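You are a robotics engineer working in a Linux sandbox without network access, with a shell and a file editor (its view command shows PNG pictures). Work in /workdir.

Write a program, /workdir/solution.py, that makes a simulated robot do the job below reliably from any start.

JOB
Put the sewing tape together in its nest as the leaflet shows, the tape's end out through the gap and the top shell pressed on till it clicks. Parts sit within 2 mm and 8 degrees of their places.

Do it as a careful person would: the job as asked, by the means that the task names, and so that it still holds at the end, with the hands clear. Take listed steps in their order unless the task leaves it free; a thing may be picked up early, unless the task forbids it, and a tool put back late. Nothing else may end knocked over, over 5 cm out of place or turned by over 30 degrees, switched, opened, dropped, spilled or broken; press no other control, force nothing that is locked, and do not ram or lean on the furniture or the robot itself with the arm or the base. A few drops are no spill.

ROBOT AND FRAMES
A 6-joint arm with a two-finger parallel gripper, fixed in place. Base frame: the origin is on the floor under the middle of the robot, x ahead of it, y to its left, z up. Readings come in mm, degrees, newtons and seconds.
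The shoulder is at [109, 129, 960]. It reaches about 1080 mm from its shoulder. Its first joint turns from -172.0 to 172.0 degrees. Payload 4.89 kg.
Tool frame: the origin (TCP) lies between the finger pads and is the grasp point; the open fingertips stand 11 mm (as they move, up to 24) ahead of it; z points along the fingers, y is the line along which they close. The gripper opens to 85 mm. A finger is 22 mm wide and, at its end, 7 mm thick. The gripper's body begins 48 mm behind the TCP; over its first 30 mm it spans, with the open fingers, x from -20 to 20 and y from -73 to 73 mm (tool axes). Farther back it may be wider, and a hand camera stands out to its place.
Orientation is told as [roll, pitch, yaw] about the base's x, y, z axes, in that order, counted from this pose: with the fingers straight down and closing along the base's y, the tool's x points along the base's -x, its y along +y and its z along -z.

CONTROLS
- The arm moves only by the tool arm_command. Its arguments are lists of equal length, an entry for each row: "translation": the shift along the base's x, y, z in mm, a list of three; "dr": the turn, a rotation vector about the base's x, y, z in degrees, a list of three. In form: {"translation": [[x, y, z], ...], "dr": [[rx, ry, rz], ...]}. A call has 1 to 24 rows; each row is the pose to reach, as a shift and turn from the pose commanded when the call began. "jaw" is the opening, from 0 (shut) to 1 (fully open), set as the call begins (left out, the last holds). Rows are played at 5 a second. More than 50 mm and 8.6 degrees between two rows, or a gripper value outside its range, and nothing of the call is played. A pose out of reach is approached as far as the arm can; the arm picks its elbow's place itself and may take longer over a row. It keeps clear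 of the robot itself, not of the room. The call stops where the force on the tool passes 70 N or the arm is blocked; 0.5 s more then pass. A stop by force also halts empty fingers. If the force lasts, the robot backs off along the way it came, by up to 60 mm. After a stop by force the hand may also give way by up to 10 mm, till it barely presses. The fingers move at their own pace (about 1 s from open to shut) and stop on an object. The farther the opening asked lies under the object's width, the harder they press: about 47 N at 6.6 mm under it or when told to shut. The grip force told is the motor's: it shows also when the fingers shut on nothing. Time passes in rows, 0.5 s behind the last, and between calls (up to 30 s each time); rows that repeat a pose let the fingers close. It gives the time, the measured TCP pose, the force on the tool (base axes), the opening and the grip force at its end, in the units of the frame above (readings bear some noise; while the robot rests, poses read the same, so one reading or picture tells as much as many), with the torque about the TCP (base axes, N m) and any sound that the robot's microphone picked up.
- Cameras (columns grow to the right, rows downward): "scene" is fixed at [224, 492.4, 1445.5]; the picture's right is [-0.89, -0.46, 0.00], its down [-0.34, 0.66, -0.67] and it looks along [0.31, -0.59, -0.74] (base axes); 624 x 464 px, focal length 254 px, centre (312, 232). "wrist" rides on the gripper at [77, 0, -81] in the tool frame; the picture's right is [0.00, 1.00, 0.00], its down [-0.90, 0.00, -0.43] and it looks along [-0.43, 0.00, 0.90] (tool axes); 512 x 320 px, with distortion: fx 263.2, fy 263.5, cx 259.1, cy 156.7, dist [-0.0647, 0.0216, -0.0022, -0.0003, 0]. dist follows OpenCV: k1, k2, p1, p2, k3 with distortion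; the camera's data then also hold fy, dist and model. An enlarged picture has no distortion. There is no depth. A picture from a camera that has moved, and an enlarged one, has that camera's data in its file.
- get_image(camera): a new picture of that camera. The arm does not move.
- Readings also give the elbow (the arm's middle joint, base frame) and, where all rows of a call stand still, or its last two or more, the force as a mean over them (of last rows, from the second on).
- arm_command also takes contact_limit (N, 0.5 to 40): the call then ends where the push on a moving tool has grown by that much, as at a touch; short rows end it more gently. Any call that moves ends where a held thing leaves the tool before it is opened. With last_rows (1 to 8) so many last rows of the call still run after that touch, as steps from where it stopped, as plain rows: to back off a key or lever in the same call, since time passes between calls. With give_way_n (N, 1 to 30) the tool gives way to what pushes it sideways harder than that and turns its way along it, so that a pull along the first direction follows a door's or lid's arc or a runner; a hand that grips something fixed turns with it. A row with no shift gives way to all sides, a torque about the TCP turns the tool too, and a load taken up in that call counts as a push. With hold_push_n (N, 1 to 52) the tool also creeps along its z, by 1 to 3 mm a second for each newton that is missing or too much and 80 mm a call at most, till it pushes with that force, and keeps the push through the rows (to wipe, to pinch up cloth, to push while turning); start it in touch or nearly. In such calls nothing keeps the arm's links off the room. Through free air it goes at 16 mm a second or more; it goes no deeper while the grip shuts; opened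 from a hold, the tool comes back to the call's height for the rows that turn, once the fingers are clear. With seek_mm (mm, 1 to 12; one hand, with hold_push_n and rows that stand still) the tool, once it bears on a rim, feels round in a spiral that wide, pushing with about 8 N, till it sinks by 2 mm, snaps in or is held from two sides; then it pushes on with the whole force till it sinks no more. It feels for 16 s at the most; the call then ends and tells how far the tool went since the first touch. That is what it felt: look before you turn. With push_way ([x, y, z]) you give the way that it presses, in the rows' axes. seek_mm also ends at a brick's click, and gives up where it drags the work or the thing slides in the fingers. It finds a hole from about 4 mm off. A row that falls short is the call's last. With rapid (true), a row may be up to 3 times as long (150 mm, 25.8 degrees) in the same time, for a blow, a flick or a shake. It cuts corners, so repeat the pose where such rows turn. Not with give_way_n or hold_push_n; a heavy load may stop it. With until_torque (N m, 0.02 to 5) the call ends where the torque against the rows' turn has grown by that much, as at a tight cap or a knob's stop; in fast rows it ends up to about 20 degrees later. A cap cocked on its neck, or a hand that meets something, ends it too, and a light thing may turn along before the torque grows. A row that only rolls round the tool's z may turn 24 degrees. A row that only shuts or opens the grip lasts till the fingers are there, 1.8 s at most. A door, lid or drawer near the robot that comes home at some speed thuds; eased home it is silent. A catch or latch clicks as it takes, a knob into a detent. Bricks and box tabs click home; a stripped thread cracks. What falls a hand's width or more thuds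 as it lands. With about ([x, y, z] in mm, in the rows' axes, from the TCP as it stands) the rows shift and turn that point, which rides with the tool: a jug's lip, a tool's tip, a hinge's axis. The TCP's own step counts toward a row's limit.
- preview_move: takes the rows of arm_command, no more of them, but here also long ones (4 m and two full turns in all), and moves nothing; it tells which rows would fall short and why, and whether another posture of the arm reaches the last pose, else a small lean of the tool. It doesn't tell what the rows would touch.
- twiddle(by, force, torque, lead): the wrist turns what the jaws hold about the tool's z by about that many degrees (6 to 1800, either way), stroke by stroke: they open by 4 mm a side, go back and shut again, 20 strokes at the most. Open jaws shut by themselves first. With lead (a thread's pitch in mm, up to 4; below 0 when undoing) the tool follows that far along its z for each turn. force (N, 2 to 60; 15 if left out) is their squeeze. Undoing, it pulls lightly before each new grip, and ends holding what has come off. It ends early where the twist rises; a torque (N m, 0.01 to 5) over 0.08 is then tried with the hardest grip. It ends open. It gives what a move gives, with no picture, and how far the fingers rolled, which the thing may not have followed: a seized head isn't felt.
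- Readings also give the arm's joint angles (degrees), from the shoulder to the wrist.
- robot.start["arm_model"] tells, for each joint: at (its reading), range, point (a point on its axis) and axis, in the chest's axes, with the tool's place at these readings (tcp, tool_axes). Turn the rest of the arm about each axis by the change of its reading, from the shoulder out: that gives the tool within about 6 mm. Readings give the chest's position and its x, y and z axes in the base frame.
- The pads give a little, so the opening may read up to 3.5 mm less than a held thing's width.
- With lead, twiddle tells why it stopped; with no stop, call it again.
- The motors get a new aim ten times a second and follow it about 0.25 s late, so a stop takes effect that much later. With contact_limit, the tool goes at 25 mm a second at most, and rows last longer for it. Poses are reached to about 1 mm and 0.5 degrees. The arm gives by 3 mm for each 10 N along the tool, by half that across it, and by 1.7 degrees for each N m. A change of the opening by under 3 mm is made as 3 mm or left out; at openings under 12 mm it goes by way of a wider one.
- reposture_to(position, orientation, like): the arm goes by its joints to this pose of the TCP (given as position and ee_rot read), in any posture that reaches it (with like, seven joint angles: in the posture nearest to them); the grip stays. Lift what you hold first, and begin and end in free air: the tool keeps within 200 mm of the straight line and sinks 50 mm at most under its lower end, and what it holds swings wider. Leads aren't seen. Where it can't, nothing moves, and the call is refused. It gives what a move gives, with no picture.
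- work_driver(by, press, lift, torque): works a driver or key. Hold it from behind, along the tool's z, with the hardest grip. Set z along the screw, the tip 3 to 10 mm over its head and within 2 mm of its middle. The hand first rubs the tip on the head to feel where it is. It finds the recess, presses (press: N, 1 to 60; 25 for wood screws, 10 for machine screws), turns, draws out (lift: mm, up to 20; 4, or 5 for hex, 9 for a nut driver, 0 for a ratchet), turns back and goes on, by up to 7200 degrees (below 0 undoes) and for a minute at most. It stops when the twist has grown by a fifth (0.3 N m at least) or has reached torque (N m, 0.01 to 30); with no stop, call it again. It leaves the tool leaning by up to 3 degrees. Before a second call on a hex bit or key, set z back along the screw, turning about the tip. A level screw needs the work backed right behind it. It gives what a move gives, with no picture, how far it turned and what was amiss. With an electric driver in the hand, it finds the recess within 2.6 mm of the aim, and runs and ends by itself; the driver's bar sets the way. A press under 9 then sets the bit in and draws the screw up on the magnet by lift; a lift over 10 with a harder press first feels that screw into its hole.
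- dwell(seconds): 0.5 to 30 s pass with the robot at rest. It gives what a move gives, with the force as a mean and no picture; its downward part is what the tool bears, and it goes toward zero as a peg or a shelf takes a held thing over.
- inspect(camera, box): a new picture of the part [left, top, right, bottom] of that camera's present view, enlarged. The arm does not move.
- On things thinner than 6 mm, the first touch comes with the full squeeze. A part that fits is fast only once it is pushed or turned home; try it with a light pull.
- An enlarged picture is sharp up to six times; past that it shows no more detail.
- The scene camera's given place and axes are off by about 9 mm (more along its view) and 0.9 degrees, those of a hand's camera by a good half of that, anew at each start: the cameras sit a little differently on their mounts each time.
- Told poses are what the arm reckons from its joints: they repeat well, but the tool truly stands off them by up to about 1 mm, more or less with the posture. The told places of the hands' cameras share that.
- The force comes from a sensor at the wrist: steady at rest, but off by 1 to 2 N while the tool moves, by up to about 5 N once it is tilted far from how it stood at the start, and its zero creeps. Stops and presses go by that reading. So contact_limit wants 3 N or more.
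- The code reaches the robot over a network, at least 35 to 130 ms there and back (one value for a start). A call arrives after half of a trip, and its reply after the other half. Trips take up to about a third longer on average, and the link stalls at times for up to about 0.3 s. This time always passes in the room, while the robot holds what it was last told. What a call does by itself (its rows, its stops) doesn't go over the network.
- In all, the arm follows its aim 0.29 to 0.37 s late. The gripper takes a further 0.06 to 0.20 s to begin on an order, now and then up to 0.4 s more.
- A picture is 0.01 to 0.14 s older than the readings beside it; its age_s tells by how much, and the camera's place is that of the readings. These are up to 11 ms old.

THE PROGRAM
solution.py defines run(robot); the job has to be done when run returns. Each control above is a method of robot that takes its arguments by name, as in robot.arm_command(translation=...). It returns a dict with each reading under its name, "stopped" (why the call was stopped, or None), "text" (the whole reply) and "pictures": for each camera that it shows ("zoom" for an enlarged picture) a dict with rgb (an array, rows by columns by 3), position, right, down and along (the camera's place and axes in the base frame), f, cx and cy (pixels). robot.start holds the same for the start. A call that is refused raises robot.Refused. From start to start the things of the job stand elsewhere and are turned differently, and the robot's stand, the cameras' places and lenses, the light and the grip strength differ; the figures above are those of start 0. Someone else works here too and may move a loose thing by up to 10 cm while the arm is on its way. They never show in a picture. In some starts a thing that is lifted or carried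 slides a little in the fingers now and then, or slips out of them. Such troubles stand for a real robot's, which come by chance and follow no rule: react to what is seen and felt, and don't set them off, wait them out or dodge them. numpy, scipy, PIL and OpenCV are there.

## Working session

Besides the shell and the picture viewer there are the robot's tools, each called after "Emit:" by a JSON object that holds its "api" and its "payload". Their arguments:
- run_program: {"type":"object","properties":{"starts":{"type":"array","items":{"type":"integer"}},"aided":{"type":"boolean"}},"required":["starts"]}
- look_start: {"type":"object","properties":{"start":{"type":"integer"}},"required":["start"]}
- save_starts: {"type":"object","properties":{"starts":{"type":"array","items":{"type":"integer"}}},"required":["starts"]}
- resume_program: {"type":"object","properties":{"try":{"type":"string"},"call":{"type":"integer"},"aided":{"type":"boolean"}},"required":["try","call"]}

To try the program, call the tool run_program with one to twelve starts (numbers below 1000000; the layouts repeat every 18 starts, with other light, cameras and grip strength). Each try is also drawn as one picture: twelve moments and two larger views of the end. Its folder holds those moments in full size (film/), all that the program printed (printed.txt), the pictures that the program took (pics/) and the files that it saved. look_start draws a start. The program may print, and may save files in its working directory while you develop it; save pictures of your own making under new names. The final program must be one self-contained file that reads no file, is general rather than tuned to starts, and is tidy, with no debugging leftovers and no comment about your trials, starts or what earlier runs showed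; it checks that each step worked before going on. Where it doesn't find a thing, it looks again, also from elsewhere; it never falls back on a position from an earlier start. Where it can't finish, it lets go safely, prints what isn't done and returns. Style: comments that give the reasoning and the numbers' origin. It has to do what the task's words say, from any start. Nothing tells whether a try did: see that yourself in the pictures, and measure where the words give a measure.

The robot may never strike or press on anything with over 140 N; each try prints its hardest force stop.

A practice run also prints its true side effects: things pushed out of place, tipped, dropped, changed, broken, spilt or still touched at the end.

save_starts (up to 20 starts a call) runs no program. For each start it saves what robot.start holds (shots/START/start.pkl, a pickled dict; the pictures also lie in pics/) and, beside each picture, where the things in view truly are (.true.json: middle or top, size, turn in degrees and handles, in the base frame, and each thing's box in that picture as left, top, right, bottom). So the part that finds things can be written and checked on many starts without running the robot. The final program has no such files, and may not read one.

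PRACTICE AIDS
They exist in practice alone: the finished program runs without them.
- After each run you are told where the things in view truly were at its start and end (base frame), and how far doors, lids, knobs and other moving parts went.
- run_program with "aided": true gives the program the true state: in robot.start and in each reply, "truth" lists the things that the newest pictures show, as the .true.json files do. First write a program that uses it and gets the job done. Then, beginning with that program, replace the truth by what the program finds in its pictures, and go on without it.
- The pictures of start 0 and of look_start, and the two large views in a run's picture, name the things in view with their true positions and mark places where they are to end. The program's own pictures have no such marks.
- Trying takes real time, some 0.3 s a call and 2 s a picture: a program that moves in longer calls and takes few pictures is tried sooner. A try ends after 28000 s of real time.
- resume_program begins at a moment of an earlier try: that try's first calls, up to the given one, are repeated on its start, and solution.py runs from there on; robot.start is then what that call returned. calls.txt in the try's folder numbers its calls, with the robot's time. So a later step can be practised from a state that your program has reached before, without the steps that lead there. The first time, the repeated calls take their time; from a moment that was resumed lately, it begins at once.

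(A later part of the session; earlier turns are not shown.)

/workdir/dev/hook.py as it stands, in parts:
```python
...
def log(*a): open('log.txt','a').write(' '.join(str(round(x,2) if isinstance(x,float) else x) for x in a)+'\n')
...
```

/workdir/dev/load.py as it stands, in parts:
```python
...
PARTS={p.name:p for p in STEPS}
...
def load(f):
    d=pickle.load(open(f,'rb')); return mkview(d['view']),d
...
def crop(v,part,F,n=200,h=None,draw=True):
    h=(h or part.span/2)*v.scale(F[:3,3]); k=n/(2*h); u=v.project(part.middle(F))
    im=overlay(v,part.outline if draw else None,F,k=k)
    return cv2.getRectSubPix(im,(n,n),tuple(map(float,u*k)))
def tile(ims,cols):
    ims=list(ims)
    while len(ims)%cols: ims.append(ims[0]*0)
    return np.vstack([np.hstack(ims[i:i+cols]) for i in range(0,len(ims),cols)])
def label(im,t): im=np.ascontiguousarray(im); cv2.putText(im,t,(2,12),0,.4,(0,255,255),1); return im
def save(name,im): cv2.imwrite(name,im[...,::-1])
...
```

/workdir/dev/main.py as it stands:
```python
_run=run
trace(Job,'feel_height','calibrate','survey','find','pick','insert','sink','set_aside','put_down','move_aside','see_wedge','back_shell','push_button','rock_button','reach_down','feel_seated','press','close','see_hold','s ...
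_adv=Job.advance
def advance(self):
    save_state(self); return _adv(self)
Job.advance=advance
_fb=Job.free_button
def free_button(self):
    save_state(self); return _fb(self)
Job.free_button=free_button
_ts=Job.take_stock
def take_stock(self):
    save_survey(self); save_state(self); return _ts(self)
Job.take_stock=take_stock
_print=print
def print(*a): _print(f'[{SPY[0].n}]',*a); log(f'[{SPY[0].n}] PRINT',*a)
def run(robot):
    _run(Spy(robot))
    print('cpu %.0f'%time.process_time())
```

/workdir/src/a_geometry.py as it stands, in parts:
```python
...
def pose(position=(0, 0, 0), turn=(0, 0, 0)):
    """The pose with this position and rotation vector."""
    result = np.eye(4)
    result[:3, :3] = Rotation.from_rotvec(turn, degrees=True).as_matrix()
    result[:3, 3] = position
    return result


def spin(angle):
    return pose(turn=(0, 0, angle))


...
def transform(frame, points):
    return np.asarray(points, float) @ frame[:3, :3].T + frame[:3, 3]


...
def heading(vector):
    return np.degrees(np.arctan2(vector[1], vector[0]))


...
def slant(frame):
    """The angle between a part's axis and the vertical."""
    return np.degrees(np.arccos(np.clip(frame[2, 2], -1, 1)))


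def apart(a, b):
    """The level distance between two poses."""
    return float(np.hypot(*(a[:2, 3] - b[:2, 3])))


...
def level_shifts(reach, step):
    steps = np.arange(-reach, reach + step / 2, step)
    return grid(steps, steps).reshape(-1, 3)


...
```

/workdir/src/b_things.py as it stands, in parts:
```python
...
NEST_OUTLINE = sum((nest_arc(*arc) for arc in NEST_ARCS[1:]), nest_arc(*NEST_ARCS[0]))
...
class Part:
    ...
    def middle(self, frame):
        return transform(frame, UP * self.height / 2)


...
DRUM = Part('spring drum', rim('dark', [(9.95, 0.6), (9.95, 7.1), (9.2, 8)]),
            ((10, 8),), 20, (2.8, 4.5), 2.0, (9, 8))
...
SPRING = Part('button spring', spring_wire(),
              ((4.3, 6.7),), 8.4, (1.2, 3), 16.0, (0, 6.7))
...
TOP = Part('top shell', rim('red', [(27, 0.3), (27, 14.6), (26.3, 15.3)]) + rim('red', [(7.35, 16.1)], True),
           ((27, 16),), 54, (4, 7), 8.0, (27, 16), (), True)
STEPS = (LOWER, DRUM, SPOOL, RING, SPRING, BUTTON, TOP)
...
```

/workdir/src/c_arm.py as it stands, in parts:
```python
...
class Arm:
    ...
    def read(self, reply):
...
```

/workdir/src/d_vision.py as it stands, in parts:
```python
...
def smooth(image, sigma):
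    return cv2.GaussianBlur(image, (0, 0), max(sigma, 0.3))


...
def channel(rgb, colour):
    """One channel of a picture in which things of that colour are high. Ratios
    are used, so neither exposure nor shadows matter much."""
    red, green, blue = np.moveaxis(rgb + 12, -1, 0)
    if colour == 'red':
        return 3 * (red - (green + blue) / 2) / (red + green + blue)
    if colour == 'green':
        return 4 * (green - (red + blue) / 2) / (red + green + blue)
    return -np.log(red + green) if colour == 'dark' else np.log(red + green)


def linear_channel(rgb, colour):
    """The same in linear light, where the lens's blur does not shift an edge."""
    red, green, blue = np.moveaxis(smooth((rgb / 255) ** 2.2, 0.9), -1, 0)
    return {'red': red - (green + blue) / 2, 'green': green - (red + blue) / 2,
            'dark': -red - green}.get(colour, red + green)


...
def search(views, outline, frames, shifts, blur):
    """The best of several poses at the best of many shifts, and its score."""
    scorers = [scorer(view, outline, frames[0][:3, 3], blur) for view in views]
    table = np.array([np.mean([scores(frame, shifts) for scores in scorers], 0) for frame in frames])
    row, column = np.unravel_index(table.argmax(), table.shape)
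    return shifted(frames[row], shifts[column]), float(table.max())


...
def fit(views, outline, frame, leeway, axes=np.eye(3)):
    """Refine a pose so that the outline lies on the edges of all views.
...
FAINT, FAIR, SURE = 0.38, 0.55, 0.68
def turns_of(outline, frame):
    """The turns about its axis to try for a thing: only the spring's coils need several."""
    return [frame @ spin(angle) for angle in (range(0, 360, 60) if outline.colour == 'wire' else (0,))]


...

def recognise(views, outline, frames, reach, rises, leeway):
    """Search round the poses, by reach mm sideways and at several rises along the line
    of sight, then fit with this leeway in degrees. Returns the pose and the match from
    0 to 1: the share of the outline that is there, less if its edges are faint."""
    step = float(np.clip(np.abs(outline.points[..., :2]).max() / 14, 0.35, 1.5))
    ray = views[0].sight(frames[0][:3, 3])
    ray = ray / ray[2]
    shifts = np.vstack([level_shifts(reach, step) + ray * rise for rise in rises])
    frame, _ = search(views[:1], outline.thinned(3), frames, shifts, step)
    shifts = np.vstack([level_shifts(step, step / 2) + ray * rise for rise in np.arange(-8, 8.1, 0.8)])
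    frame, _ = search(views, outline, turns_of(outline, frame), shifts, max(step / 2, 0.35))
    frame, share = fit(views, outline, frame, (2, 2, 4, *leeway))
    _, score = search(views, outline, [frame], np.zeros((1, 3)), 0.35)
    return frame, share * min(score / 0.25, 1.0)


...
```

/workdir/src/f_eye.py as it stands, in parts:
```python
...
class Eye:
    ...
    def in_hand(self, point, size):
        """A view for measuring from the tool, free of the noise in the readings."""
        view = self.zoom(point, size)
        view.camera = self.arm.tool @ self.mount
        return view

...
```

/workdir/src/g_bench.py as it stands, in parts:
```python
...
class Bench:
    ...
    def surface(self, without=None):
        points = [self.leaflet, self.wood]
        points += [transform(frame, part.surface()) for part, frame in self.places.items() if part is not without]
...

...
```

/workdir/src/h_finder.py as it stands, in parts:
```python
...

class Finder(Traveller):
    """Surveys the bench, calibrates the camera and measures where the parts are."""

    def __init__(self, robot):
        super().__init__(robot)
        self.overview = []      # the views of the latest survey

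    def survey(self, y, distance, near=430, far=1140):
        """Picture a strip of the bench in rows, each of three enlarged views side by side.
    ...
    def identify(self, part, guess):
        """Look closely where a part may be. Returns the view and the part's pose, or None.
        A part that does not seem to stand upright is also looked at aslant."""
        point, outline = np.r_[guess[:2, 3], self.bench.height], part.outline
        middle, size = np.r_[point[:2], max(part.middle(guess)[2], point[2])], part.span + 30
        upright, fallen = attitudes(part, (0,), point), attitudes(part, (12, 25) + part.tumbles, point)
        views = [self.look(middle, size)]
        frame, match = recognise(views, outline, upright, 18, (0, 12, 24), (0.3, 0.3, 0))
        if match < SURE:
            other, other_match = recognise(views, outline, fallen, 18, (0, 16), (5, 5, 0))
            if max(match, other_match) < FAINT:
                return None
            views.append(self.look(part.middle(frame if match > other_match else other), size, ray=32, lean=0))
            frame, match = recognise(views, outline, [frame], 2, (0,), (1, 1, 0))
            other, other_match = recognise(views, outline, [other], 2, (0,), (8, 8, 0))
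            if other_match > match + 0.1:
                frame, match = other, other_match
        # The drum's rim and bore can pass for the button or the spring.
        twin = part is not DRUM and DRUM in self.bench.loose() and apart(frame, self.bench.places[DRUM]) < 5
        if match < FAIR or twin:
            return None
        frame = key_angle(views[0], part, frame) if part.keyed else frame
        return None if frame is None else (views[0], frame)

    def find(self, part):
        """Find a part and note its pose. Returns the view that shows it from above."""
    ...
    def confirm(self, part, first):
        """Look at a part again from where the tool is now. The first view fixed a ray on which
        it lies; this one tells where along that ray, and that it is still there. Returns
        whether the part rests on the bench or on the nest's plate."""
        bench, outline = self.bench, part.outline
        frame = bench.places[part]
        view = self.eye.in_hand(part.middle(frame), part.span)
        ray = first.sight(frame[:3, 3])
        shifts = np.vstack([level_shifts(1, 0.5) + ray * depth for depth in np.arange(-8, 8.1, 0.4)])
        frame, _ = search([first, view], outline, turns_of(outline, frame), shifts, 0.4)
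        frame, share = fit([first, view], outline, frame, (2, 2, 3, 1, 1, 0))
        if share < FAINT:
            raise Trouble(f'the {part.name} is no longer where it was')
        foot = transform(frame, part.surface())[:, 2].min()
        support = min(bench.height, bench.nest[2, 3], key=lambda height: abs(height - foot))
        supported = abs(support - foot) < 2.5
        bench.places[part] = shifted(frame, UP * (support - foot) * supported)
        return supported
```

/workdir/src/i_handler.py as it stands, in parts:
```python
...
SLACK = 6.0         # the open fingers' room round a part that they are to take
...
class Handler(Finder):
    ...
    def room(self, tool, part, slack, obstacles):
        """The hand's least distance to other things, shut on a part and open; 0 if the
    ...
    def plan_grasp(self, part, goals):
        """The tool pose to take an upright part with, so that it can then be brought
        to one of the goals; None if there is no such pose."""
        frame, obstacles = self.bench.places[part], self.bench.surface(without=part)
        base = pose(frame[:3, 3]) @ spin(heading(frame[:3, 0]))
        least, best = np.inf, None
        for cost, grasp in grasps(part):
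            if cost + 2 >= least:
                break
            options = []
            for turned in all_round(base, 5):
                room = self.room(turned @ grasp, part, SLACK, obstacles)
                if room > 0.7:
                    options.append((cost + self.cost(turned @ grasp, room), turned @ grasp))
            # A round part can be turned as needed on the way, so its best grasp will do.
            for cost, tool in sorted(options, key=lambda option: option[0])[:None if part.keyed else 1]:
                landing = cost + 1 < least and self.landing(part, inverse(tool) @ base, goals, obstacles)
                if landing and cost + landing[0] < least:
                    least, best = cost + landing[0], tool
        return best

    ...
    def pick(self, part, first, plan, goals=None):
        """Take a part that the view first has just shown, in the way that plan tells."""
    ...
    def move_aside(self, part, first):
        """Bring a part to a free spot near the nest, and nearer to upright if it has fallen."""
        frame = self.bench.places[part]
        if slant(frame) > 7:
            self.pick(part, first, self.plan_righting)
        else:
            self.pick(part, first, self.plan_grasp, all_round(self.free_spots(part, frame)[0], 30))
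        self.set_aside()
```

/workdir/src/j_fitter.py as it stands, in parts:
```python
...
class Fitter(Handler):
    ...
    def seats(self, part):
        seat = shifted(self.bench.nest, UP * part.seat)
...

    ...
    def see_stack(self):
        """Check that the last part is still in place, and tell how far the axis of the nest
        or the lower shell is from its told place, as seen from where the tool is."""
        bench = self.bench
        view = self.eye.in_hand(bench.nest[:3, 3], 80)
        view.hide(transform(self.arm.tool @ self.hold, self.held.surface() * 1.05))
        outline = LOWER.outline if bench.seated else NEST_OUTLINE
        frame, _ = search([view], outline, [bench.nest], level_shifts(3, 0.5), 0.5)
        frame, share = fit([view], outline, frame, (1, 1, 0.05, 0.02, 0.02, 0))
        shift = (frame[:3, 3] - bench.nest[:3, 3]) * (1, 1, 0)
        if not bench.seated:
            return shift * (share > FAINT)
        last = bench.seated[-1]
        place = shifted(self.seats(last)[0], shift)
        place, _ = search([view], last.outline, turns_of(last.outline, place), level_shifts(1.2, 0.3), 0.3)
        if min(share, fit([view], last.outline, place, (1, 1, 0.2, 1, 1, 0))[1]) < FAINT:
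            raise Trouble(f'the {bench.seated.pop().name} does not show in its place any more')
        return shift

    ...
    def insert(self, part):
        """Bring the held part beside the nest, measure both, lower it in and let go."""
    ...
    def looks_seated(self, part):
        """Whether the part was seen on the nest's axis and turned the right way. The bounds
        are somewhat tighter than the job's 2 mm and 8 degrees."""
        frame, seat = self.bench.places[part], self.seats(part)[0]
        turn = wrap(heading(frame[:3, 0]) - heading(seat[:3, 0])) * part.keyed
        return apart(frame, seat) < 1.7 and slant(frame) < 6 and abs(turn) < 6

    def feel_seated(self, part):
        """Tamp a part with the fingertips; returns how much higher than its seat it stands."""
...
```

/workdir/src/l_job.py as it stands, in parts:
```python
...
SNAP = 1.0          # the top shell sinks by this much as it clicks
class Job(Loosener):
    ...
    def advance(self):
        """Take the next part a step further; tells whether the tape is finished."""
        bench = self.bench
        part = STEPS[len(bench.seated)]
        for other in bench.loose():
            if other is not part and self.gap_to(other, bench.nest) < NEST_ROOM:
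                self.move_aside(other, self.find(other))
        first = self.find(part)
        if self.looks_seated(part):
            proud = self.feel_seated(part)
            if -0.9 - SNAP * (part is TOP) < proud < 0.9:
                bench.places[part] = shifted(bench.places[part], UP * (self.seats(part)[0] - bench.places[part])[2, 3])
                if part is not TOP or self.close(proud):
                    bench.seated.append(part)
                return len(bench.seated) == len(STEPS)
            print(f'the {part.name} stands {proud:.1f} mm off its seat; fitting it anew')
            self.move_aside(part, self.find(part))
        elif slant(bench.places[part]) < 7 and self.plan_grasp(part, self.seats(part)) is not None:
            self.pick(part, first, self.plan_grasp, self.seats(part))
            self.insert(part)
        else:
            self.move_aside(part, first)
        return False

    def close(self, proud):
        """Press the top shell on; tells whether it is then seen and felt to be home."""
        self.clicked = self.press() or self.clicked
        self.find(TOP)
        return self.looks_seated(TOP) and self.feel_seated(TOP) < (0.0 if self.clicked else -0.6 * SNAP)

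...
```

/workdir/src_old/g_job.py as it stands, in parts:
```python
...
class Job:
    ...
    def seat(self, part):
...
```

```bash
cd /workdir; grep -v '^      ' runs/036_start1/log.txt | cut -c1-190 | head -190
```

```text
[0] > survey
[42] > calibrate
[45] #1 rec1  [710.28 170.33 744.9 ] yaw -90.0 slant 0.3 match 0.94 
[48] #2 rec1  [710.24 171.06 744.85] yaw -90.1 slant 0.4 match 0.93 
[51] #3 rec1  [710.78 168.92 745.04] yaw -90.1 slant 0.4 match 0.95 
[54] #4 rec1  [710.68 168.32 744.76] yaw -90.1 slant 0.2 match 0.93 
[54] > feel_height
[58] < feel_height 742.13
[59] > feel_height
[61] < feel_height 742.43
   state 62
[62] > see_wedge
[62] > find top shell
[65] #5 rec1 top shell [611.38 284.67 730.02] yaw 0.0 slant 0.1 match 0.97 ('| true', [611.0, 285.0, 738.0], [730.0, 746.0], -80.0, 0)
[67] < see_wedge False
[67] > find lower shell
[70] #6 rec1 lower shell [656.49  48.3  730.47] yaw 0.0 slant 0.0 match 0.88 ('| true', [660.0, 48.0, 740.0], [730.0, 751.0], -105.0, 0)
[70] > find spring drum
[73] #7 rec1 spring drum [610.75 147.48 731.22] yaw 0.0 slant 0.0 match 1.00 ('| true', [610.0, 148.0, 734.0], [730.0, 738.0], 63.0, 0)
[73] > find spool
[76] #8 rec1 spool [532.56 177.06 730.38] yaw -0.0 slant 0.1 match 0.93 ('| true', [525.0, 178.0, 737.0], [730.0, 744.0], -96.0, 0)
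[76] > find brake ring
[79] #9 rec1 brake ring [897.39 127.19 750.56] yaw -0.0 slant 0.1 match 0.86 ('| true', [897.0, 128.0, 751.0], [749.0, 753.0], 34.0, 0)
[79] > find button spring
[82] #10 rec1 button spring [642.07 230.1  732.37] yaw 180.0 slant 0.0 match 1.00 ('| true', [642.0, 230.0, 733.0], [730.0, 737.0], -96.0, 0)
[82] > find rewind button
[85] #11 rec1 rewind button [515.48 107.29 730.46] yaw -0.0 slant 0.1 match 0.85 ('| true', [515.0, 108.0, 735.0], [730.0, 739.0], 54.0, 0)
   state 85
[85] > find lower shell
[88] #12 rec1 lower shell [656.32  48.1  730.84] yaw -0.0 slant 0.0 match 0.89 ('| true', [660.0, 48.0, 740.0], [730.0, 751.0], -105.0, 0)
[88] > looks_seated lower shell
[88] < looks_seated False
[88] > pick lower shell
[90] > confirm lower shell
[92] #13 confirm lower shell [656.32  48.15 731.1 ] yaw 165.8 slant 0.6 match 0.85 ('| true', [660.0, 48.0, 740.0], [730.0, 751.0], -105.0, 0)
[93] > reach_down lower shell
[95] < reach_down 0.07
[97] > insert lower shell
[98] > see_hold
[100] #14 see_hold lower shell [710.19 217.35 755.12] yaw -89.8 slant 0.3 match 0.96 ('| true', [710.0, 222.0, 765.0], [754.0, 776.0], 0.0, 0)
[100] > see_stack
[102] #15 see_stack  [710.59 169.22 742.29] yaw -89.8 slant 0.0 match 0.94 
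[103] > sink
[104] < sink True
   state 106
[106] > find lower shell
[109] #16 rec1 lower shell [711.09 169.34 742.82] yaw -0.0 slant 0.0 match 0.86 ('| true', [711.0, 174.0, 752.0], [742.0, 763.0], 0.0, 0)
[109] > looks_seated lower shell
[109] > feel_seated lower shell
[109] > feel_height
[113] < feel_height 751.41
[113] < feel_seated 0.13
   state 113
[113] > find spring drum
[116] #17 rec1 spring drum [611.1  147.79 731.54] yaw -0.0 slant 0.0 match 0.99 ('| true', [610.0, 148.0, 734.0], [730.0, 738.0], 63.0, 0)
[116] > looks_seated spring drum
[116] < looks_seated False
[116] > pick spring drum
[118] > confirm spring drum
[120] #18 confirm spring drum [610.81 147.81 730.07] yaw 0.0 slant 2.1 match 0.90 ('| true', [610.0, 148.0, 734.0], [730.0, 738.0], 63.0, 0)
[121] > reach_down spring drum
[123] < reach_down 0.1
[125] > insert spring drum
[126] > see_hold
[128] #19 see_hold spring drum [755.9  157.75 772.05] yaw -104.9 slant 0.2 match 0.98 ('| true', [756.0, 158.0, 775.0], [771.0, 779.0], -41.0, 2)
[128] > see_stack
[130] #20 see_stack lower shell [710.85 169.31 742.28] yaw -89.8 slant 0.0 match 0.92 ('| true', [711.0, 174.0, 752.0], [742.0, 763.0], 0.0, 0)
[130] #21 see_stack lower shell [710.86 169.34 742.32] yaw -89.8 slant 0.9 match 0.92 ('| true', [711.0, 174.0, 752.0], [742.0, 763.0], 0.0, 0)
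[131] > sink
[133] < sink True
   state 135
[135] > find spring drum
[138] #22 rec1 spring drum [710.88 169.91 745.62] yaw -0.0 slant 0.0 match 0.82 ('| true', [711.0, 170.0, 748.0], [744.0, 752.0], -41.0, 0)
[138] > looks_seated spring drum
[138] > feel_seated spring drum
[138] > feel_height
[142] < feel_height 751.67
[142] < feel_seated -0.61
   state 142
[142] > find spool
[145] #23 rec1 spool [532.46 177.04 730.48] yaw 0.0 slant 0.2 match 0.93 ('| true', [525.0, 178.0, 737.0], [730.0, 744.0], -96.0, 0)
[145] > looks_seated spool
[145] < looks_seated False
[145] > pick spool
[147] > confirm spool
[149] #24 confirm spool [532.78 177.19 729.61] yaw 173.5 slant 1.1 match 0.51 ('| true', [525.0, 178.0, 737.0], [730.0, 744.0], -96.0, 0)
[150] > reach_down spool
[151] ! reach_down: the fingers met something beside the spool
[151] ! pick: the fingers met something beside the spool
[151] PRINT the fingers met something beside the spool; trying again
   state 151
[151] > find spool
[154] #25 rec1 spool [532.52 177.2  730.87] yaw -0.0 slant 0.3 match 0.90 ('| true', [525.0, 178.0, 737.0], [730.0, 744.0], -96.0, 0)
[154] > looks_seated spool
[154] < looks_seated False
[154] > pick spool
[156] > confirm spool
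[158] #26 confirm spool [532.58 177.32 729.86] yaw 173.9 slant 0.1 match 0.66 ('| true', [525.0, 178.0, 737.0], [730.0, 744.0], -96.0, 0)
[159] > reach_down spool
[161] < reach_down 0.09
[163] > insert spool
[164] > see_hold
[166] #27 see_hold spool [741.19 133.78 774.1 ] yaw -89.7 slant 0.5 match 0.96 ('| true', [741.0, 126.0, 780.0], [773.0, 787.0], 0.0, 0)
[166] > see_stack
[168] #28 see_stack lower shell [710.58 169.48 742.28] yaw -89.8 slant 0.0 match 0.93 ('| true', [711.0, 173.0, 752.0], [742.0, 763.0], 0.0, 0)
[168] #29 see_stack spring drum [711.09 170.04 744.24] yaw -89.8 slant 0.1 match 0.64 ('| true', [711.0, 170.0, 748.0], [744.0, 752.0], -41.0, 0)
[169] > sink
[170] < sink True
   state 172
[172] > find spool
[175] #30 rec1 spool [710.78 169.26 746.13] yaw 0.0 slant 0.3 match 0.88 ('| true', [711.0, 162.0, 751.0], [744.0, 758.0], 1.0, 0)
[175] > looks_seated spool
[175] > feel_seated spool
[175] > feel_height
[179] < feel_height 755.01
[179] < feel_seated 0.03
   state 179
[179] > find brake ring
[182] #31 rec1 brake ring [897.33 127.19 750.67] yaw 0.0 slant 0.1 match 0.83 ('| true', [897.0, 128.0, 751.0], [749.0, 753.0], 34.0, 0)
[182] > looks_seated brake ring
[182] < looks_seated False
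[182] > pick brake ring
[184] > confirm brake ring
[186] #32 confirm brake ring [897.37 127.29 749.87] yaw -0.0 slant 1.2 match 0.33 ('| true', [897.0, 128.0, 751.0], [749.0, 753.0], 34.0, 0)
[186] ! confirm: the brake ring is no longer where it was
[186] ! pick: the brake ring is no longer where it was
[186] PRINT the brake ring is no longer where it was; trying again
   state 186
[186] > find brake ring
[189] #33 rec1 brake ring [897.34 127.22 750.58] yaw 0.0 slant 0.1 match 0.86 ('| true', [897.0, 128.0, 751.0], [749.0, 753.0], 34.0, 0)
[189] > looks_seated brake ring
[189] < looks_seated False
[189] > pick brake ring
[191] > confirm brake ring
[193] #34 confirm brake ring [897.39 127.31 750.24] yaw -0.0 slant 0.7 match 0.54 ('| true', [897.0, 128.0, 751.0], [749.0, 753.0], 34.0, 0)
[194] > reach_down brake ring
[195] < reach_down 0.0
[197] > insert brake ring
[198] > see_hold
[200] #35 see_hold brake ring [741.18 133.45 773.16] yaw 0.1 slant 0.8 match 0.90 ('| true', [741.0, 133.0, 775.0], [772.0, 777.0], 34.0, 1)
[200] > see_stack
[202] #36 see_stack lower shell [710.5  169.25 742.28] yaw -89.8 slant 0.0 match 0.88 ('| true', [710.0, 173.0, 752.0], [742.0, 763.0], 0.0, 0)
[202] #37 see_stack spool [710.99 169.01 744.64] yaw -89.8 slant 2.3 match 0.78 ('| true', [711.0, 162.0, 751.0], [744.0, 758.0], 1.0, 0)
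[203] > sink
[204] < sink True
   state 206
[206] > find brake ring
[209] #38 rec1 brake ring [710.47 168.4  756.94] yaw -0.0 slant 0.1 match 0.91 ('| true', [711.0, 169.0, 757.0], [755.0, 759.0], 34.0, 0)
[209] > looks_seated brake ring
[209] > feel_seated brake ring
[209] > feel_height
[213] < feel_height 759.72
[213] < feel_seated 0.74
   state 213
[213] > find button spring
[216] #39 rec1 button spring [642.27 230.27 732.37] yaw -120.0 slant 0.0 match 1.00 ('| true', [642.0, 230.0, 733.0], [730.0, 737.0], -96.0, 0)
[216] > looks_seated button spring
[216] < looks_seated False
[216] > pick button spring
[218] > confirm button spring
[220] #40 confirm button spring [642.33 230.29 731.08] yaw -120.0 slant 0.5 match 0.55 ('| true', [642.0, 230.0, 733.0], [730.0, 737.0], -96.0, 0)
[221] > reach_down button spring
[223] < reach_down -0.07
[225] > insert button spring
[226] > see_hold
[228] #41 see_hold button spring [756.47 153.56 773.32] yaw 15.3 slant 0.0 match 0.87 ('| true', [756.0, 154.0, 776.0], [773.0, 780.0], -80.0, 1)
[228] > see_stack
[230] #42 see_stack lower shell [710.54 169.13 742.29] yaw -89.8 slant 0.0 match 0.92 ('| true', [710.0, 173.0, 752.0], [742.0, 763.0], 0.0, 0)
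[230] #43 see_stack brake ring [710.82 168.19 755.44] yaw -89.8 slant 2.0 match 0.65 ('| true', [711.0, 169.0, 757.0], [755.0, 759.0], 34.0, 0)
[231] > sink
[232] < sink True
   state 234
[234] > find button spring
[237] #44 rec1 button spring [709.72 169.18 741.06] yaw -120.0 slant 0.1 match 0.35 ('| true', [709.0, 169.0, 761.0], [758.0, 765.0], -79.0, 0)
[237] #45 rec72 button spring [709.21 169.43 728.54] yaw -104.8 slant 5.6 match 0.22 ('| true', [709.0, 169.0, 761.0], [758.0, 765.0], -79.0, 0)
[237] > survey
[262] #46 rec1 button spring [666.56 206.33 724.17] yaw -120.0 slant 0.0 match 0.02 ('| true', [709.0, 169.0, 761.0], [758.0, 765.0], -79.0, 0)
[262] #47 rec72 button spring [665.91 200.4  729.18] yaw 150.3 slant 90.6 match 0.03 ('| true', [709.0, 169.0, 761.0], [758.0, 765.0], -79.0, 0)
[265] #48 rec1 button spring [753.96 206.4  731.22] yaw 60.0 slant 0.1 match 0.02 ('| true', [709.0, 169.0, 761.0], [758.0, 765.0], -79.0, 0)
[265] #49 rec72 button spring [754.52 208.22 746.94] yaw -90.0 slant 8.4 match 0.05 ('| true', [709.0, 169.0, 761.0], [758.0, 765.0], -79.0, 0)
[268] #50 rec1 button spring [665.03 206.96 734.4 ] yaw 0.0 slant 0.0 match 0.02 ('| true', [709.0, 169.0, 761.0], [758.0, 765.0], -79.0, 0)
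[268] #51 rec72 button spring [665.5  206.79 735.24] yaw 105.2 slant 12.0 match 0.05 ('| true', [709.0, 169.0, 761.0], [758.0, 765.0], -79.0, 0)
[271] #52 rec1 button spring [856.6  144.41 741.53] yaw 60.0 slant 0.0 match 0.00 ('| true', [709.0, 169.0, 761.0], [758.0, 765.0], -79.0, 0)
[271] #53 rec72 button spring [846.73 137.75 733.41] yaw -158.0 slant 90.6 match 0.01 ('| true', [709.0, 169.0, 761.0], [758.0, 765.0], -79.0, 0)
[274] #54 rec1 button spring [694.14 225.29 746.88] yaw -120.0 slant 0.0 match 0.01 ('| true', [709.0, 169.0, 761.0], [758.0, 765.0], -79.0, 0)
[274] #55 rec72 button spring [723.85 220.96 755.96] yaw 44.7 slant 90.5 match 0.01 ('| true', [709.0, 169.0, 761.0], [758.0, 765.0], -79.0, 0)
[274] > survey
[319] #56 rec1 button spring [666.29 207.54 735.34] yaw -60.0 slant 0.0 match 0.02 ('| true', [709.0, 169.0, 761.0], [758.0, 765.0], -79.0, 0)
[319] #57 rec72 button spring [664.88 207.33 727.07] yaw 60.2 slant 8.5 match 0.04 ('| true', [709.0, 169.0, 761.0], [758.0, 765.0], -79.0, 0)
[322] #58 rec1 button spring [754.27 206.49 728.03] yaw 180.0 slant 0.0 match 0.02 ('| true', [709.0, 169.0, 761.0], [758.0, 765.0], -79.0, 0)
```

```bash
cd /workdir && grep -v '^      ' runs/036_start14/log.txt | cut -c1-190 | sed -n 28,75p
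```

```text
[85] > find button spring
[88] #14 rec1 button spring [777.87 100.54 731.98] yaw -60.0 slant 0.1 match 1.00 ('| true', [778.0, 100.0, 733.0], [730.0, 737.0], 124.0, 0)
[88] > find rewind button
[91] #15 rec1 rewind button [568.9    6.7  731.91] yaw -0.0 slant 0.1 match 0.83 ('| true', [568.0, 6.0, 735.0], [730.0, 739.0], 97.0, 0)
   state 91
[91] > find lower shell
[94] #16 rec1 lower shell [704.72  29.28 731.37] yaw 0.0 slant 0.0 match 0.88 ('| true', [701.0, 27.0, 740.0], [730.0, 751.0], 111.0, 0)
[94] > looks_seated lower shell
[94] < looks_seated False
[94] > pick lower shell
[96] > confirm lower shell
[98] #17 confirm lower shell [704.67  29.23 730.59] yaw 21.2 slant 1.0 match 0.76 ('| true', [701.0, 27.0, 740.0], [730.0, 751.0], 111.0, 0)
[99] > reach_down lower shell
[101] < reach_down -0.08
[103] > insert lower shell
[104] > see_hold
[106] #18 see_hold lower shell [710.53 122.93 755.99] yaw -89.7 slant 0.1 match 0.75 ('| true', [710.0, 126.0, 765.0], [754.0, 776.0], 0.0, 1)
[106] > see_stack
[108] #19 see_stack  [710.35 170.79 742.72] yaw -89.9 slant 0.0 match 0.95 
[109] > sink
[110] < sink True
   state 112
[112] > find lower shell
[115] #20 rec1 lower shell [710.69 170.75 743.14] yaw -0.0 slant 0.0 match 0.72 ('| true', [710.0, 174.0, 752.0], [742.0, 763.0], 0.0, 0)
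[115] > looks_seated lower shell
[115] > feel_seated lower shell
[115] > feel_height
[119] < feel_height 751.62
[119] < feel_seated -0.05
   state 119
[119] > find spring drum
[122] #21 rec1 spring drum [569.91 123.24 731.06] yaw -0.0 slant 0.0 match 0.79 ('| true', [569.0, 122.0, 734.0], [730.0, 738.0], -97.0, 0)
[122] > looks_seated spring drum
[122] < looks_seated False
[122] > pick spring drum
[124] > confirm spring drum
[126] #22 confirm spring drum [569.82 123.18 730.37] yaw -0.0 slant 0.7 match 0.79 ('| true', [569.0, 122.0, 734.0], [730.0, 738.0], -97.0, 0)
[127] > reach_down spring drum
[129] < reach_down -0.21
[131] > insert spring drum
[132] > see_hold
[134] #23 see_hold spring drum [734.12 129.21 772.71] yaw 29.9 slant 0.4 match 0.98 ('| true', [734.0, 128.0, 776.0], [772.0, 780.0], -67.0, 1)
[134] > see_stack
[136] #24 see_stack lower shell [710.9  170.53 742.69] yaw -89.9 slant 0.0 match 0.89 ('| true', [710.0, 174.0, 752.0], [742.0, 763.0], 0.0, 0)
[136] #25 see_stack lower shell [710.94 170.55 742.75] yaw -89.9 slant 1.0 match 0.89 ('| true', [710.0, 174.0, 752.0], [742.0, 763.0], 0.0, 0)
[137] > sink
[138] < sink True
   state 140
```

```bash
cd /workdir && cat > /tmp/w/show.py <<'E'
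exec(open('/workdir/dev/load.py').read())
# show.py run:n run:n ...   (append ! to omit the overlay)
ims=[]
for a in sys.argv[1:]:
    r,n=a.split(':'); draw=not n.endswith('!'); n=int(n.rstrip('!'))
    v,d=load(glob.glob(f'/workdir/runs/*{r}/n{n:03d}.pkl')[-1] if not r[0].isdigit() else f'/workdir/runs/{r}/n{n:03d}.pkl'); p=PARTS.get(d['part'],TOP)
    v.rgb=v.rgb*np.where(np.isnan(v.mask),.6,1)[...,None]*min(2.2,230/np.percentile(v.rgb,99.5))
    ims.append(label(crop(v,p,d['frame'],300,draw=draw and d['part'] is not None,h=max(p.span/2,15)),f"{a[-8:]} {d['tag']} {d['share']:.2f}"))
save('/workdir/pics/v1.png',tile(ims,min(len(ims),4)))
E
grep -v '^      ' runs/036_start14/log.txt | cut -c1-190 | sed -n 76,80p; grep -A14 '#24 confirm' runs/036_start1/log.txt | cut -c1-170 | head -6;  grep -A24 '#37 see_stack' runs/036_start1/log.txt | cut -c1-170; python3 /tmp/w/show.py 036_start1:44! 036_start1:24 036_start1:32 036_start1:40 036_start14:26 036_start1:38! 036_start1:41 036_start1:22
```

```text
[140] > find spring drum
[143] #26 rec1 spring drum [711.13 170.88 743.34] yaw -0.0 slant 0.0 match 0.65 ('| true', [711.0, 170.0, 748.0], [744.0, 752.0], -67.0, 0)
[143] #27 rec72 spring drum [710.98 168.96 740.24] yaw 91.6 slant 31.0 match 0.72 ('| true', [711.0, 170.0, 748.0], [744.0, 752.0], -67.0, 0)
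[146] #28 rec1 spring drum [711.1  170.63 744.49] yaw 0.0 slant 0.8 match 0.54 ('| true', [711.0, 170.0, 748.0], [744.0, 752.0], -67.0, 0)
[146] #29 rec1 spring drum [710.86 168.92 737.81] yaw 92.9 slant 32.0 match 0.38 ('| true', [711.0, 170.0, 748.0], [744.0, 752.0], -67.0, 0)
[149] #24 confirm spool [532.78 177.19 729.61] yaw 173.5 slant 1.1 match 0.51 ('| true', [525.0, 178.0, 737.0], [730.0, 744.0], -96.0, 0)
      150 t=247.0 rows=11  -> [532.7, 177.0, 769.5] [0.2, -0.1, -111.6] F=[0.1, 0.1, 0.3] gap=50.8 g=0.0  
[150] > reach_down spool
      151 t=249.4 rows=14 {'contact_limit': 3.5} -> [532.9, 177.0, 760.0] [0.2, -0.1, -111.6] F=[0.4, -0.1, 1.1] gap=51.2 g=0.0 stopped in row 9: the force on the tool ch
[151] ! reach_down: the fingers met something beside the spool
[151] ! pick: the fingers met something beside the spool
[202] #37 see_stack spool [710.99 169.01 744.64] yaw -89.8 slant 2.3 match 0.78 ('| true', [711.0, 162.0, 751.0], [744.0, 758.0], 1.0, 0)
      203 t=332.9 rows=5  -> [711.1, 169.1, 790.6] [-0.7, 0.1, -49.9] F=[0.2, -0.4, 0.0] gap=35.6 g=19.7  
[203] > sink
      204 t=336.4 rows=13 {'contact_limit': 3.5} -> [710.9, 168.8, 778.5] [-0.8, 0.1, -50.0] F=[-0.2, -0.1, 0.3] gap=35.6 g=19.3 stopped in row 13: the force on the tool 
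[204] < sink True
      205 t=338.1 rows=4 {'jaw': 0.46} -> [710.9, 168.8, 778.5] [-0.8, 0.1, -49.9] F=[0.2, 0.0, 0.6] gap=38.9 g=0.0  
      206 t=339.9 rows=5  -> [711.1, 168.9, 794.4] [-0.8, 0.1, -49.9] F=[0.0, -0.1, -0.3] gap=38.9 g=0.1  
   state 206
[206] > find brake ring
      207 t=341.7 rows=5  -> [749.0, 123.6, 814.8] [0.1, 11.4, -49.9] F=[0.5, 0.7, -0.6] gap=38.9 g=0.0  
[209] #38 rec1 brake ring [710.47 168.4  756.94] yaw -0.0 slant 0.1 match 0.91 ('| true', [711.0, 169.0, 757.0], [755.0, 759.0], 34.0, 0)
[209] > looks_seated brake ring
[209] > feel_seated brake ring
[209] > feel_height
      210 t=344.0 rows=2  -> [749.0, 123.7, 814.8] [0.1, 11.3, -49.9] F=[0.6, 0.7, -0.4] gap=38.9 g=0.1  
      211 t=346.0 rows=4 {'jaw': 0.318} -> [749.0, 123.7, 814.8] [0.1, 11.3, -49.9] F=[0.6, 0.6, -0.6] gap=26.7 g=0.1  
      212 t=347.8 rows=5  -> [710.2, 169.7, 793.2] [0.2, 0.1, -49.8] F=[0.4, -0.2, 0.4] gap=26.7 g=0.0  
      213 t=350.6 rows=17 {'contact_limit': 3.5} -> [710.4, 169.7, 783.6] [0.2, 0.1, -49.8] F=[0.7, -0.3, 1.1] gap=26.7 g=0.1 stopped in row 11: the force on the tool cha
[213] < feel_height 759.72
[213] < feel_seated 0.74
   state 213
[213] > find button spring
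      214 t=352.4 rows=5  -> [680.4, 184.6, 792.1] [0.1, 11.5, -49.8] F=[0.8, 0.1, -0.1] gap=26.7 g=0.1  
[216] #39 rec1 button spring [642.27 230.27 732.37] yaw -120.0 slant 0.0 match 1.00 ('| true', [642.0, 230.0, 733.0], [730.0, 737.0], -96.0, 0)
[216] > looks_seated button spring
```

View /workdir/pics/v1.png

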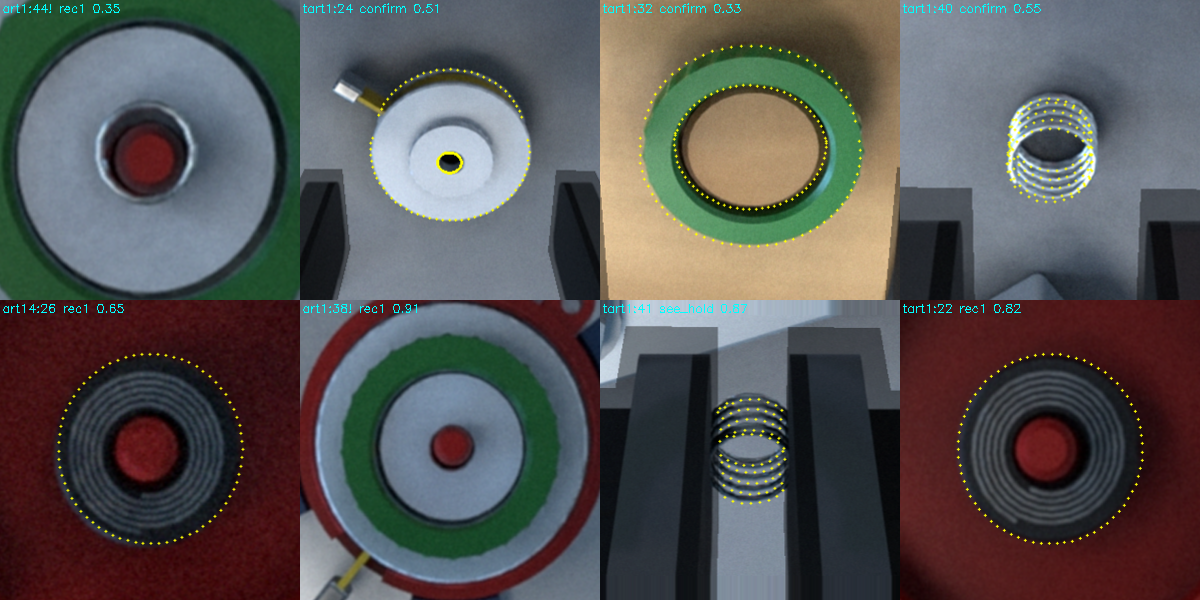

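```bash
cd /workdir && cat > /tmp/w/ch.py <<'E'
exec(open('/workdir/dev/load.py').read())
old=channel; oldl=linear_channel
def new(rgb,c): return -np.log(rgb[...,0]+12) if c=='dark' else old(rgb,c)
def newl(rgb,c): return -smooth((rgb[...,0]/255)**2.2,.9) if c=='dark' else oldl(rgb,c)
fs=['036_start14/n026','036_start1/n022','036_start1/n029','036_start14/n021','036_start14/n022','036_start14/n023','036_start1/n019','035_start25/n006','035_start29/n006','035_start30/n006','036_start1/n001','036_start14/n001','036_start14/n002','035_start25/n003','035_start30/n004']
for f in fs:
    v,d=load('runs/'+f+'.pkl'); o=DRUM.outline if d['part'] else NEST_OUTLINE; out=[]
    for channel,linear_channel in ((old,oldl),(new,newl)):
        F,m=recognise([v],o,[d['frame']],3,(0,),(.3,.3,0 if d['part'] else 2)); out.append('%s %.2f'%(F[:3,3],m))
    print(f,*out,d['truth'] and d['truth']['foot_top_z'])
channel,linear_channel=old,oldl
v,d=load('runs/036_start1/n044.pkl')
oc=contrast
def dc(image,colour,pixels,across): return oc(-image if colour=='wire' else image,colour,pixels,across)
for contrast in (oc,dc):
    F=pose((709.7,169.2,758.3))
    F,s=search([v],SPRING.outline,turns_of(SPRING.outline,F),level_shifts(2,.2),.3)
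    F,sh=fit([v],SPRING.outline,F,(1,1,.2,1,1,0)); print(F[:3,3],s,sh)
E
python3 /tmp/w/ch.py
```

```text
036_start14/n026 [711.13 170.89 743.33] 0.61 [711.03 170.73 743.92] 0.76 [744.0, 752.0]
036_start1/n022 [710.88 169.93 745.42] 0.88 [710.88 169.86 745.24] 0.99 [744.0, 752.0]
036_start1/n029 [711.66 169.3  741.03] 0.65 [711.51 169.34 741.77] 0.69 [744.0, 752.0]
036_start14/n021 [569.9  123.24 731.07] 0.81 [569.91 123.24 730.89] 0.83 [730.0, 738.0]
036_start14/n022 [569.74 123.71 731.26] 0.94 [569.75 123.69 731.26] 0.94 [730.0, 738.0]
036_start14/n023 [734.02 129.36 772.95] 0.98 [734.03 129.34 772.93] 0.98 [772.0, 780.0]
036_start1/n019 [756.03 157.71 771.87] 0.98 [756.03 157.71 771.87] 0.96 [771.0, 779.0]
035_start25/n006 [938.21 290.76 729.86] 0.79 [938.21 290.76 729.89] 0.81 [730.0, 738.0]
035_start29/n006 [963.33 271.04 729.38] 0.78 [963.33 271.04 729.47] 0.79 [730.0, 738.0]
035_start30/n006 [647.05  93.31 729.56] 0.83 [647.05  93.3  729.58] 0.83 [730.0, 738.0]
036_start1/n001 [710.28 170.32 744.89] 0.94 [710.27 170.33 744.9 ] 0.94 None
036_start14/n001 [709.86 166.67 746.66] 0.96 [709.87 166.66 746.69] 0.96 None
036_start14/n002 [707.6  169.98 746.91] 0.91 [707.59 169.99 746.91] 0.93 None
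035_start25/n003 [809.17 214.28 747.2 ] 0.95 [809.2  214.28 747.15] 0.95 None
035_start30/n004 [807.69 168.4  749.12] 0.93 [807.69 168.4  749.11] 0.93 None
[709.69 168.63 758.32] 0.28453098403082955 0.7592592592592592
[709.95 169.7  758.29] 0.17859469519721138 0.6203703703703703
```

```bash
cd /workdir && python3 - <<'E'
def sub(p,a,b,n=1):
    s=open(p).read(); assert a in s,(p,a); open(p,'w').write(s.replace(a,b))
p='src/d_vision.py'
sub(p,"return -np.log(red + green) if colour == 'dark' else np.log(red + green)","return -np.log(red) if colour == 'dark' else np.log(red + green)")
sub(p,"'dark': -red - green}","'dark': -red}")
sub(p,'''def recognise(views, outline, frames, reach, rises, leeway):
    """Search round the poses, by reach mm sideways and at several rises along the line
    of sight, then fit with this leeway in degrees. Returns the pose and the match from
    0 to 1: the share of the outline that is there, less if its edges are faint."""''','''def recognise(views, outline, frames, reach, rises, leeway, depth=8.0):
    """Search round the poses, by reach mm sideways and within depth of several rises along
    the line of sight, then fit with this leeway in degrees. Returns the pose and the match
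    from 0 to 1: the share of the outline that is there, less if its edges are faint."""''')
sub(p,"np.arange(-8, 8.1, 0.8)])\n    frame, _ = search(views, outline, turns_of","np.arange(-depth, depth + 0.1, 0.8)])\n    frame, _ = search(views, outline, turns_of")
sub(p,"frame, (2, 2, 4, *leeway))","frame, (2, 2, depth / 2, *leeway))")
p='src/a_geometry.py'
sub(p,'''def apart(a, b):''','''def levelled(frame):
    return pose(frame[:3, 3]) @ spin(heading(frame[:3, 0]))


def apart(a, b):''')
p='src/h_finder.py'
sub(p,'''        frame, match = recognise(views, outline, upright, 18, (0, 12, 24), (0.3, 0.3, 0))
''','''        frame, match = max(recognise(views, outline, upright, 18, (0, 12, 24), (0.3, 0.3, 0)),
                           recognise(views, outline, [levelled(guess)], 3, (0,), (0.3, 0.3, 0), 0.8),
                           key=lambda result: result[1])
''')
sub(p,'''        frame = bench.places[part]
        view = self.eye.in_hand(part.middle(frame), part.span)''','''        frame, leeway = bench.places[part], 3
        if slant(frame) < UPRIGHT:
            frame, leeway = levelled(frame), 0.01
        view = self.eye.in_hand(part.middle(frame), part.span)''')
sub(p,'''        frame, share = fit([first, view], outline, frame, (2, 2, 3, 1, 1, 0))
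        if share < FAINT:
''','''        frame, _ = fit([first, view], outline, frame, (2, 2, 3, leeway, leeway, 0))
        # The two views may disagree by the arm's own error, so this one is judged alone.
        if fit([view], outline, frame, (1, 1, 1, 1, 1, 0))[1] < FAINT:
''')
sub(p,'''class Finder(Traveller):''','''UPRIGHT = 6.0   # degrees: a smaller slant is within the error of a picture


class Finder(Traveller):''')
p='src/i_handler.py'
sub(p,'''        frame, obstacles = self.bench.places[part], self.bench.surface(without=part)
        base = pose(frame[:3, 3]) @ spin(heading(frame[:3, 0]))
''','''        base, obstacles = levelled(self.bench.places[part]), self.bench.surface(without=part)
        beside = np.vstack([obstacles, transform(base, part.extra)])
''')
sub(p,"room = self.room(turned @ grasp, part, SLACK, obstacles)","room = self.room(turned @ grasp, part, SLACK, beside)")
sub(p,"if slant(frame) > 7:","if slant(frame) > UPRIGHT:")
p='src/j_fitter.py'
sub(p,"slant(frame) < 6 and","slant(frame) < UPRIGHT and")
sub(p,'''        if min(share, fit([view], last.outline, place, (1, 1, 0.2, 1, 1, 0))[1]) < FAINT:
''','''        if last is not SPRING:      # it hardly shows on the white hub; the button's height checks it
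            place, _ = search([view], last.outline, [place], level_shifts(1.2, 0.3), 0.3)
            share = min(share, fit([view], last.outline, place, (1, 1, 0.2, 1, 1, 0))[1])
        if share < FAINT:
''')
sub(p,'''        place, _ = search([view], last.outline, turns_of(last.outline, place), level_shifts(1.2, 0.3), 0.3)
''','')
p='src/l_job.py'; s=open(p).read()
a=s.index("        first = self.find(part)\n        if self.looks_seated"); b=s.index("    def close(")
s=s[:a]+'''        first = self.find(part)
        if not self.looks_seated(part):
            if slant(bench.places[part]) > UPRIGHT or self.plan_grasp(part, self.seats(part)) is None:
                self.move_aside(part, first)
                return False
            self.pick(part, first, self.plan_grasp, self.seats(part))
            self.insert(part)
            # The next round looks at the part in its seat. The spring hardly shows there.
            if part is not SPRING:
                return False
        proud = self.feel_seated(part)
        if not -0.9 - SNAP * (part is TOP) < proud < 0.9:
            print(f'the {part.name} stands {proud:.1f} mm off its seat; fitting it anew')
            self.move_aside(part, self.find(part))
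            if proud < 0:       # something is missing under it
                del bench.seated[-1:]
        elif part is not TOP or self.close():
            bench.places[part][2, 3] = self.seats(part)[0][2, 3]
            bench.seated.append(part)
        return len(bench.seated) == len(STEPS)

'''+s[b:].replace("def close(self, proud)","def close(self)")
open(p,'w').write(s)
E
./build.sh dev/hook.py dev/main.py
cat > dev/sum.py <<'E'
#!/usr/bin/env python3
# compact summary of run logs
import sys,re,glob
for r in sys.argv[1:]:
  for d in sorted(glob.glob(f'/workdir/runs/{r}*')):
    L=open(d+'/log.txt').read().split('\n'); out=[]; part=''; sinks=0
    for l in L:
        m=re.match(r'\[(\d+)\] (.*)',l)
        if not m: continue
        t=m.group(2)
        if t.startswith('> insert'): out.append(f'\n  {m.group(1)} {t[9:][-6:]}:'); sinks=0
        elif ' see_hold ' in t and t[0]=='#': out.append('hold'+re.search(r'match (\S+)',t).group(1))
        elif ' see_stack ' in t and t[0]=='#': out.append('st'+re.search(r'match (\S+)',t).group(1))
        elif ' confirm ' in t and t[0]=='#':
            c=re.search(r'match (\S+)',t).group(1)
            if out and out[-1].startswith('cf'): out[-1]='cf'+c
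            else: out.append('cf'+c)
        elif t.startswith('< sink'): out.append('in' if 'True' in t else 'x')
        elif t.startswith('< feel_seated'): out.append('proud'+t.split()[-1])
        elif t.startswith('< reach_down'): out.append('dz'+t.split()[-1])
        elif t.startswith('< press'): out.append('click' if 'True' in t else 'NOCLICK')
        elif t.startswith('> survey'): out.append('SURVEY')
        elif re.match(r'> (set_aside|back_shell|push_button|rock_button)',t): out.append(f'<{m.group(1)} '+t[2:]+'>')
        elif t.startswith('PRINT') and 'cpu' not in t: out.append(f'[{m.group(1)} {t[6:].replace("; trying again","")[:60]}]')
    print(d.split('/')[-1],' '.join(out))
E
chmod +x dev/sum.py
```

```text
(no output)
```

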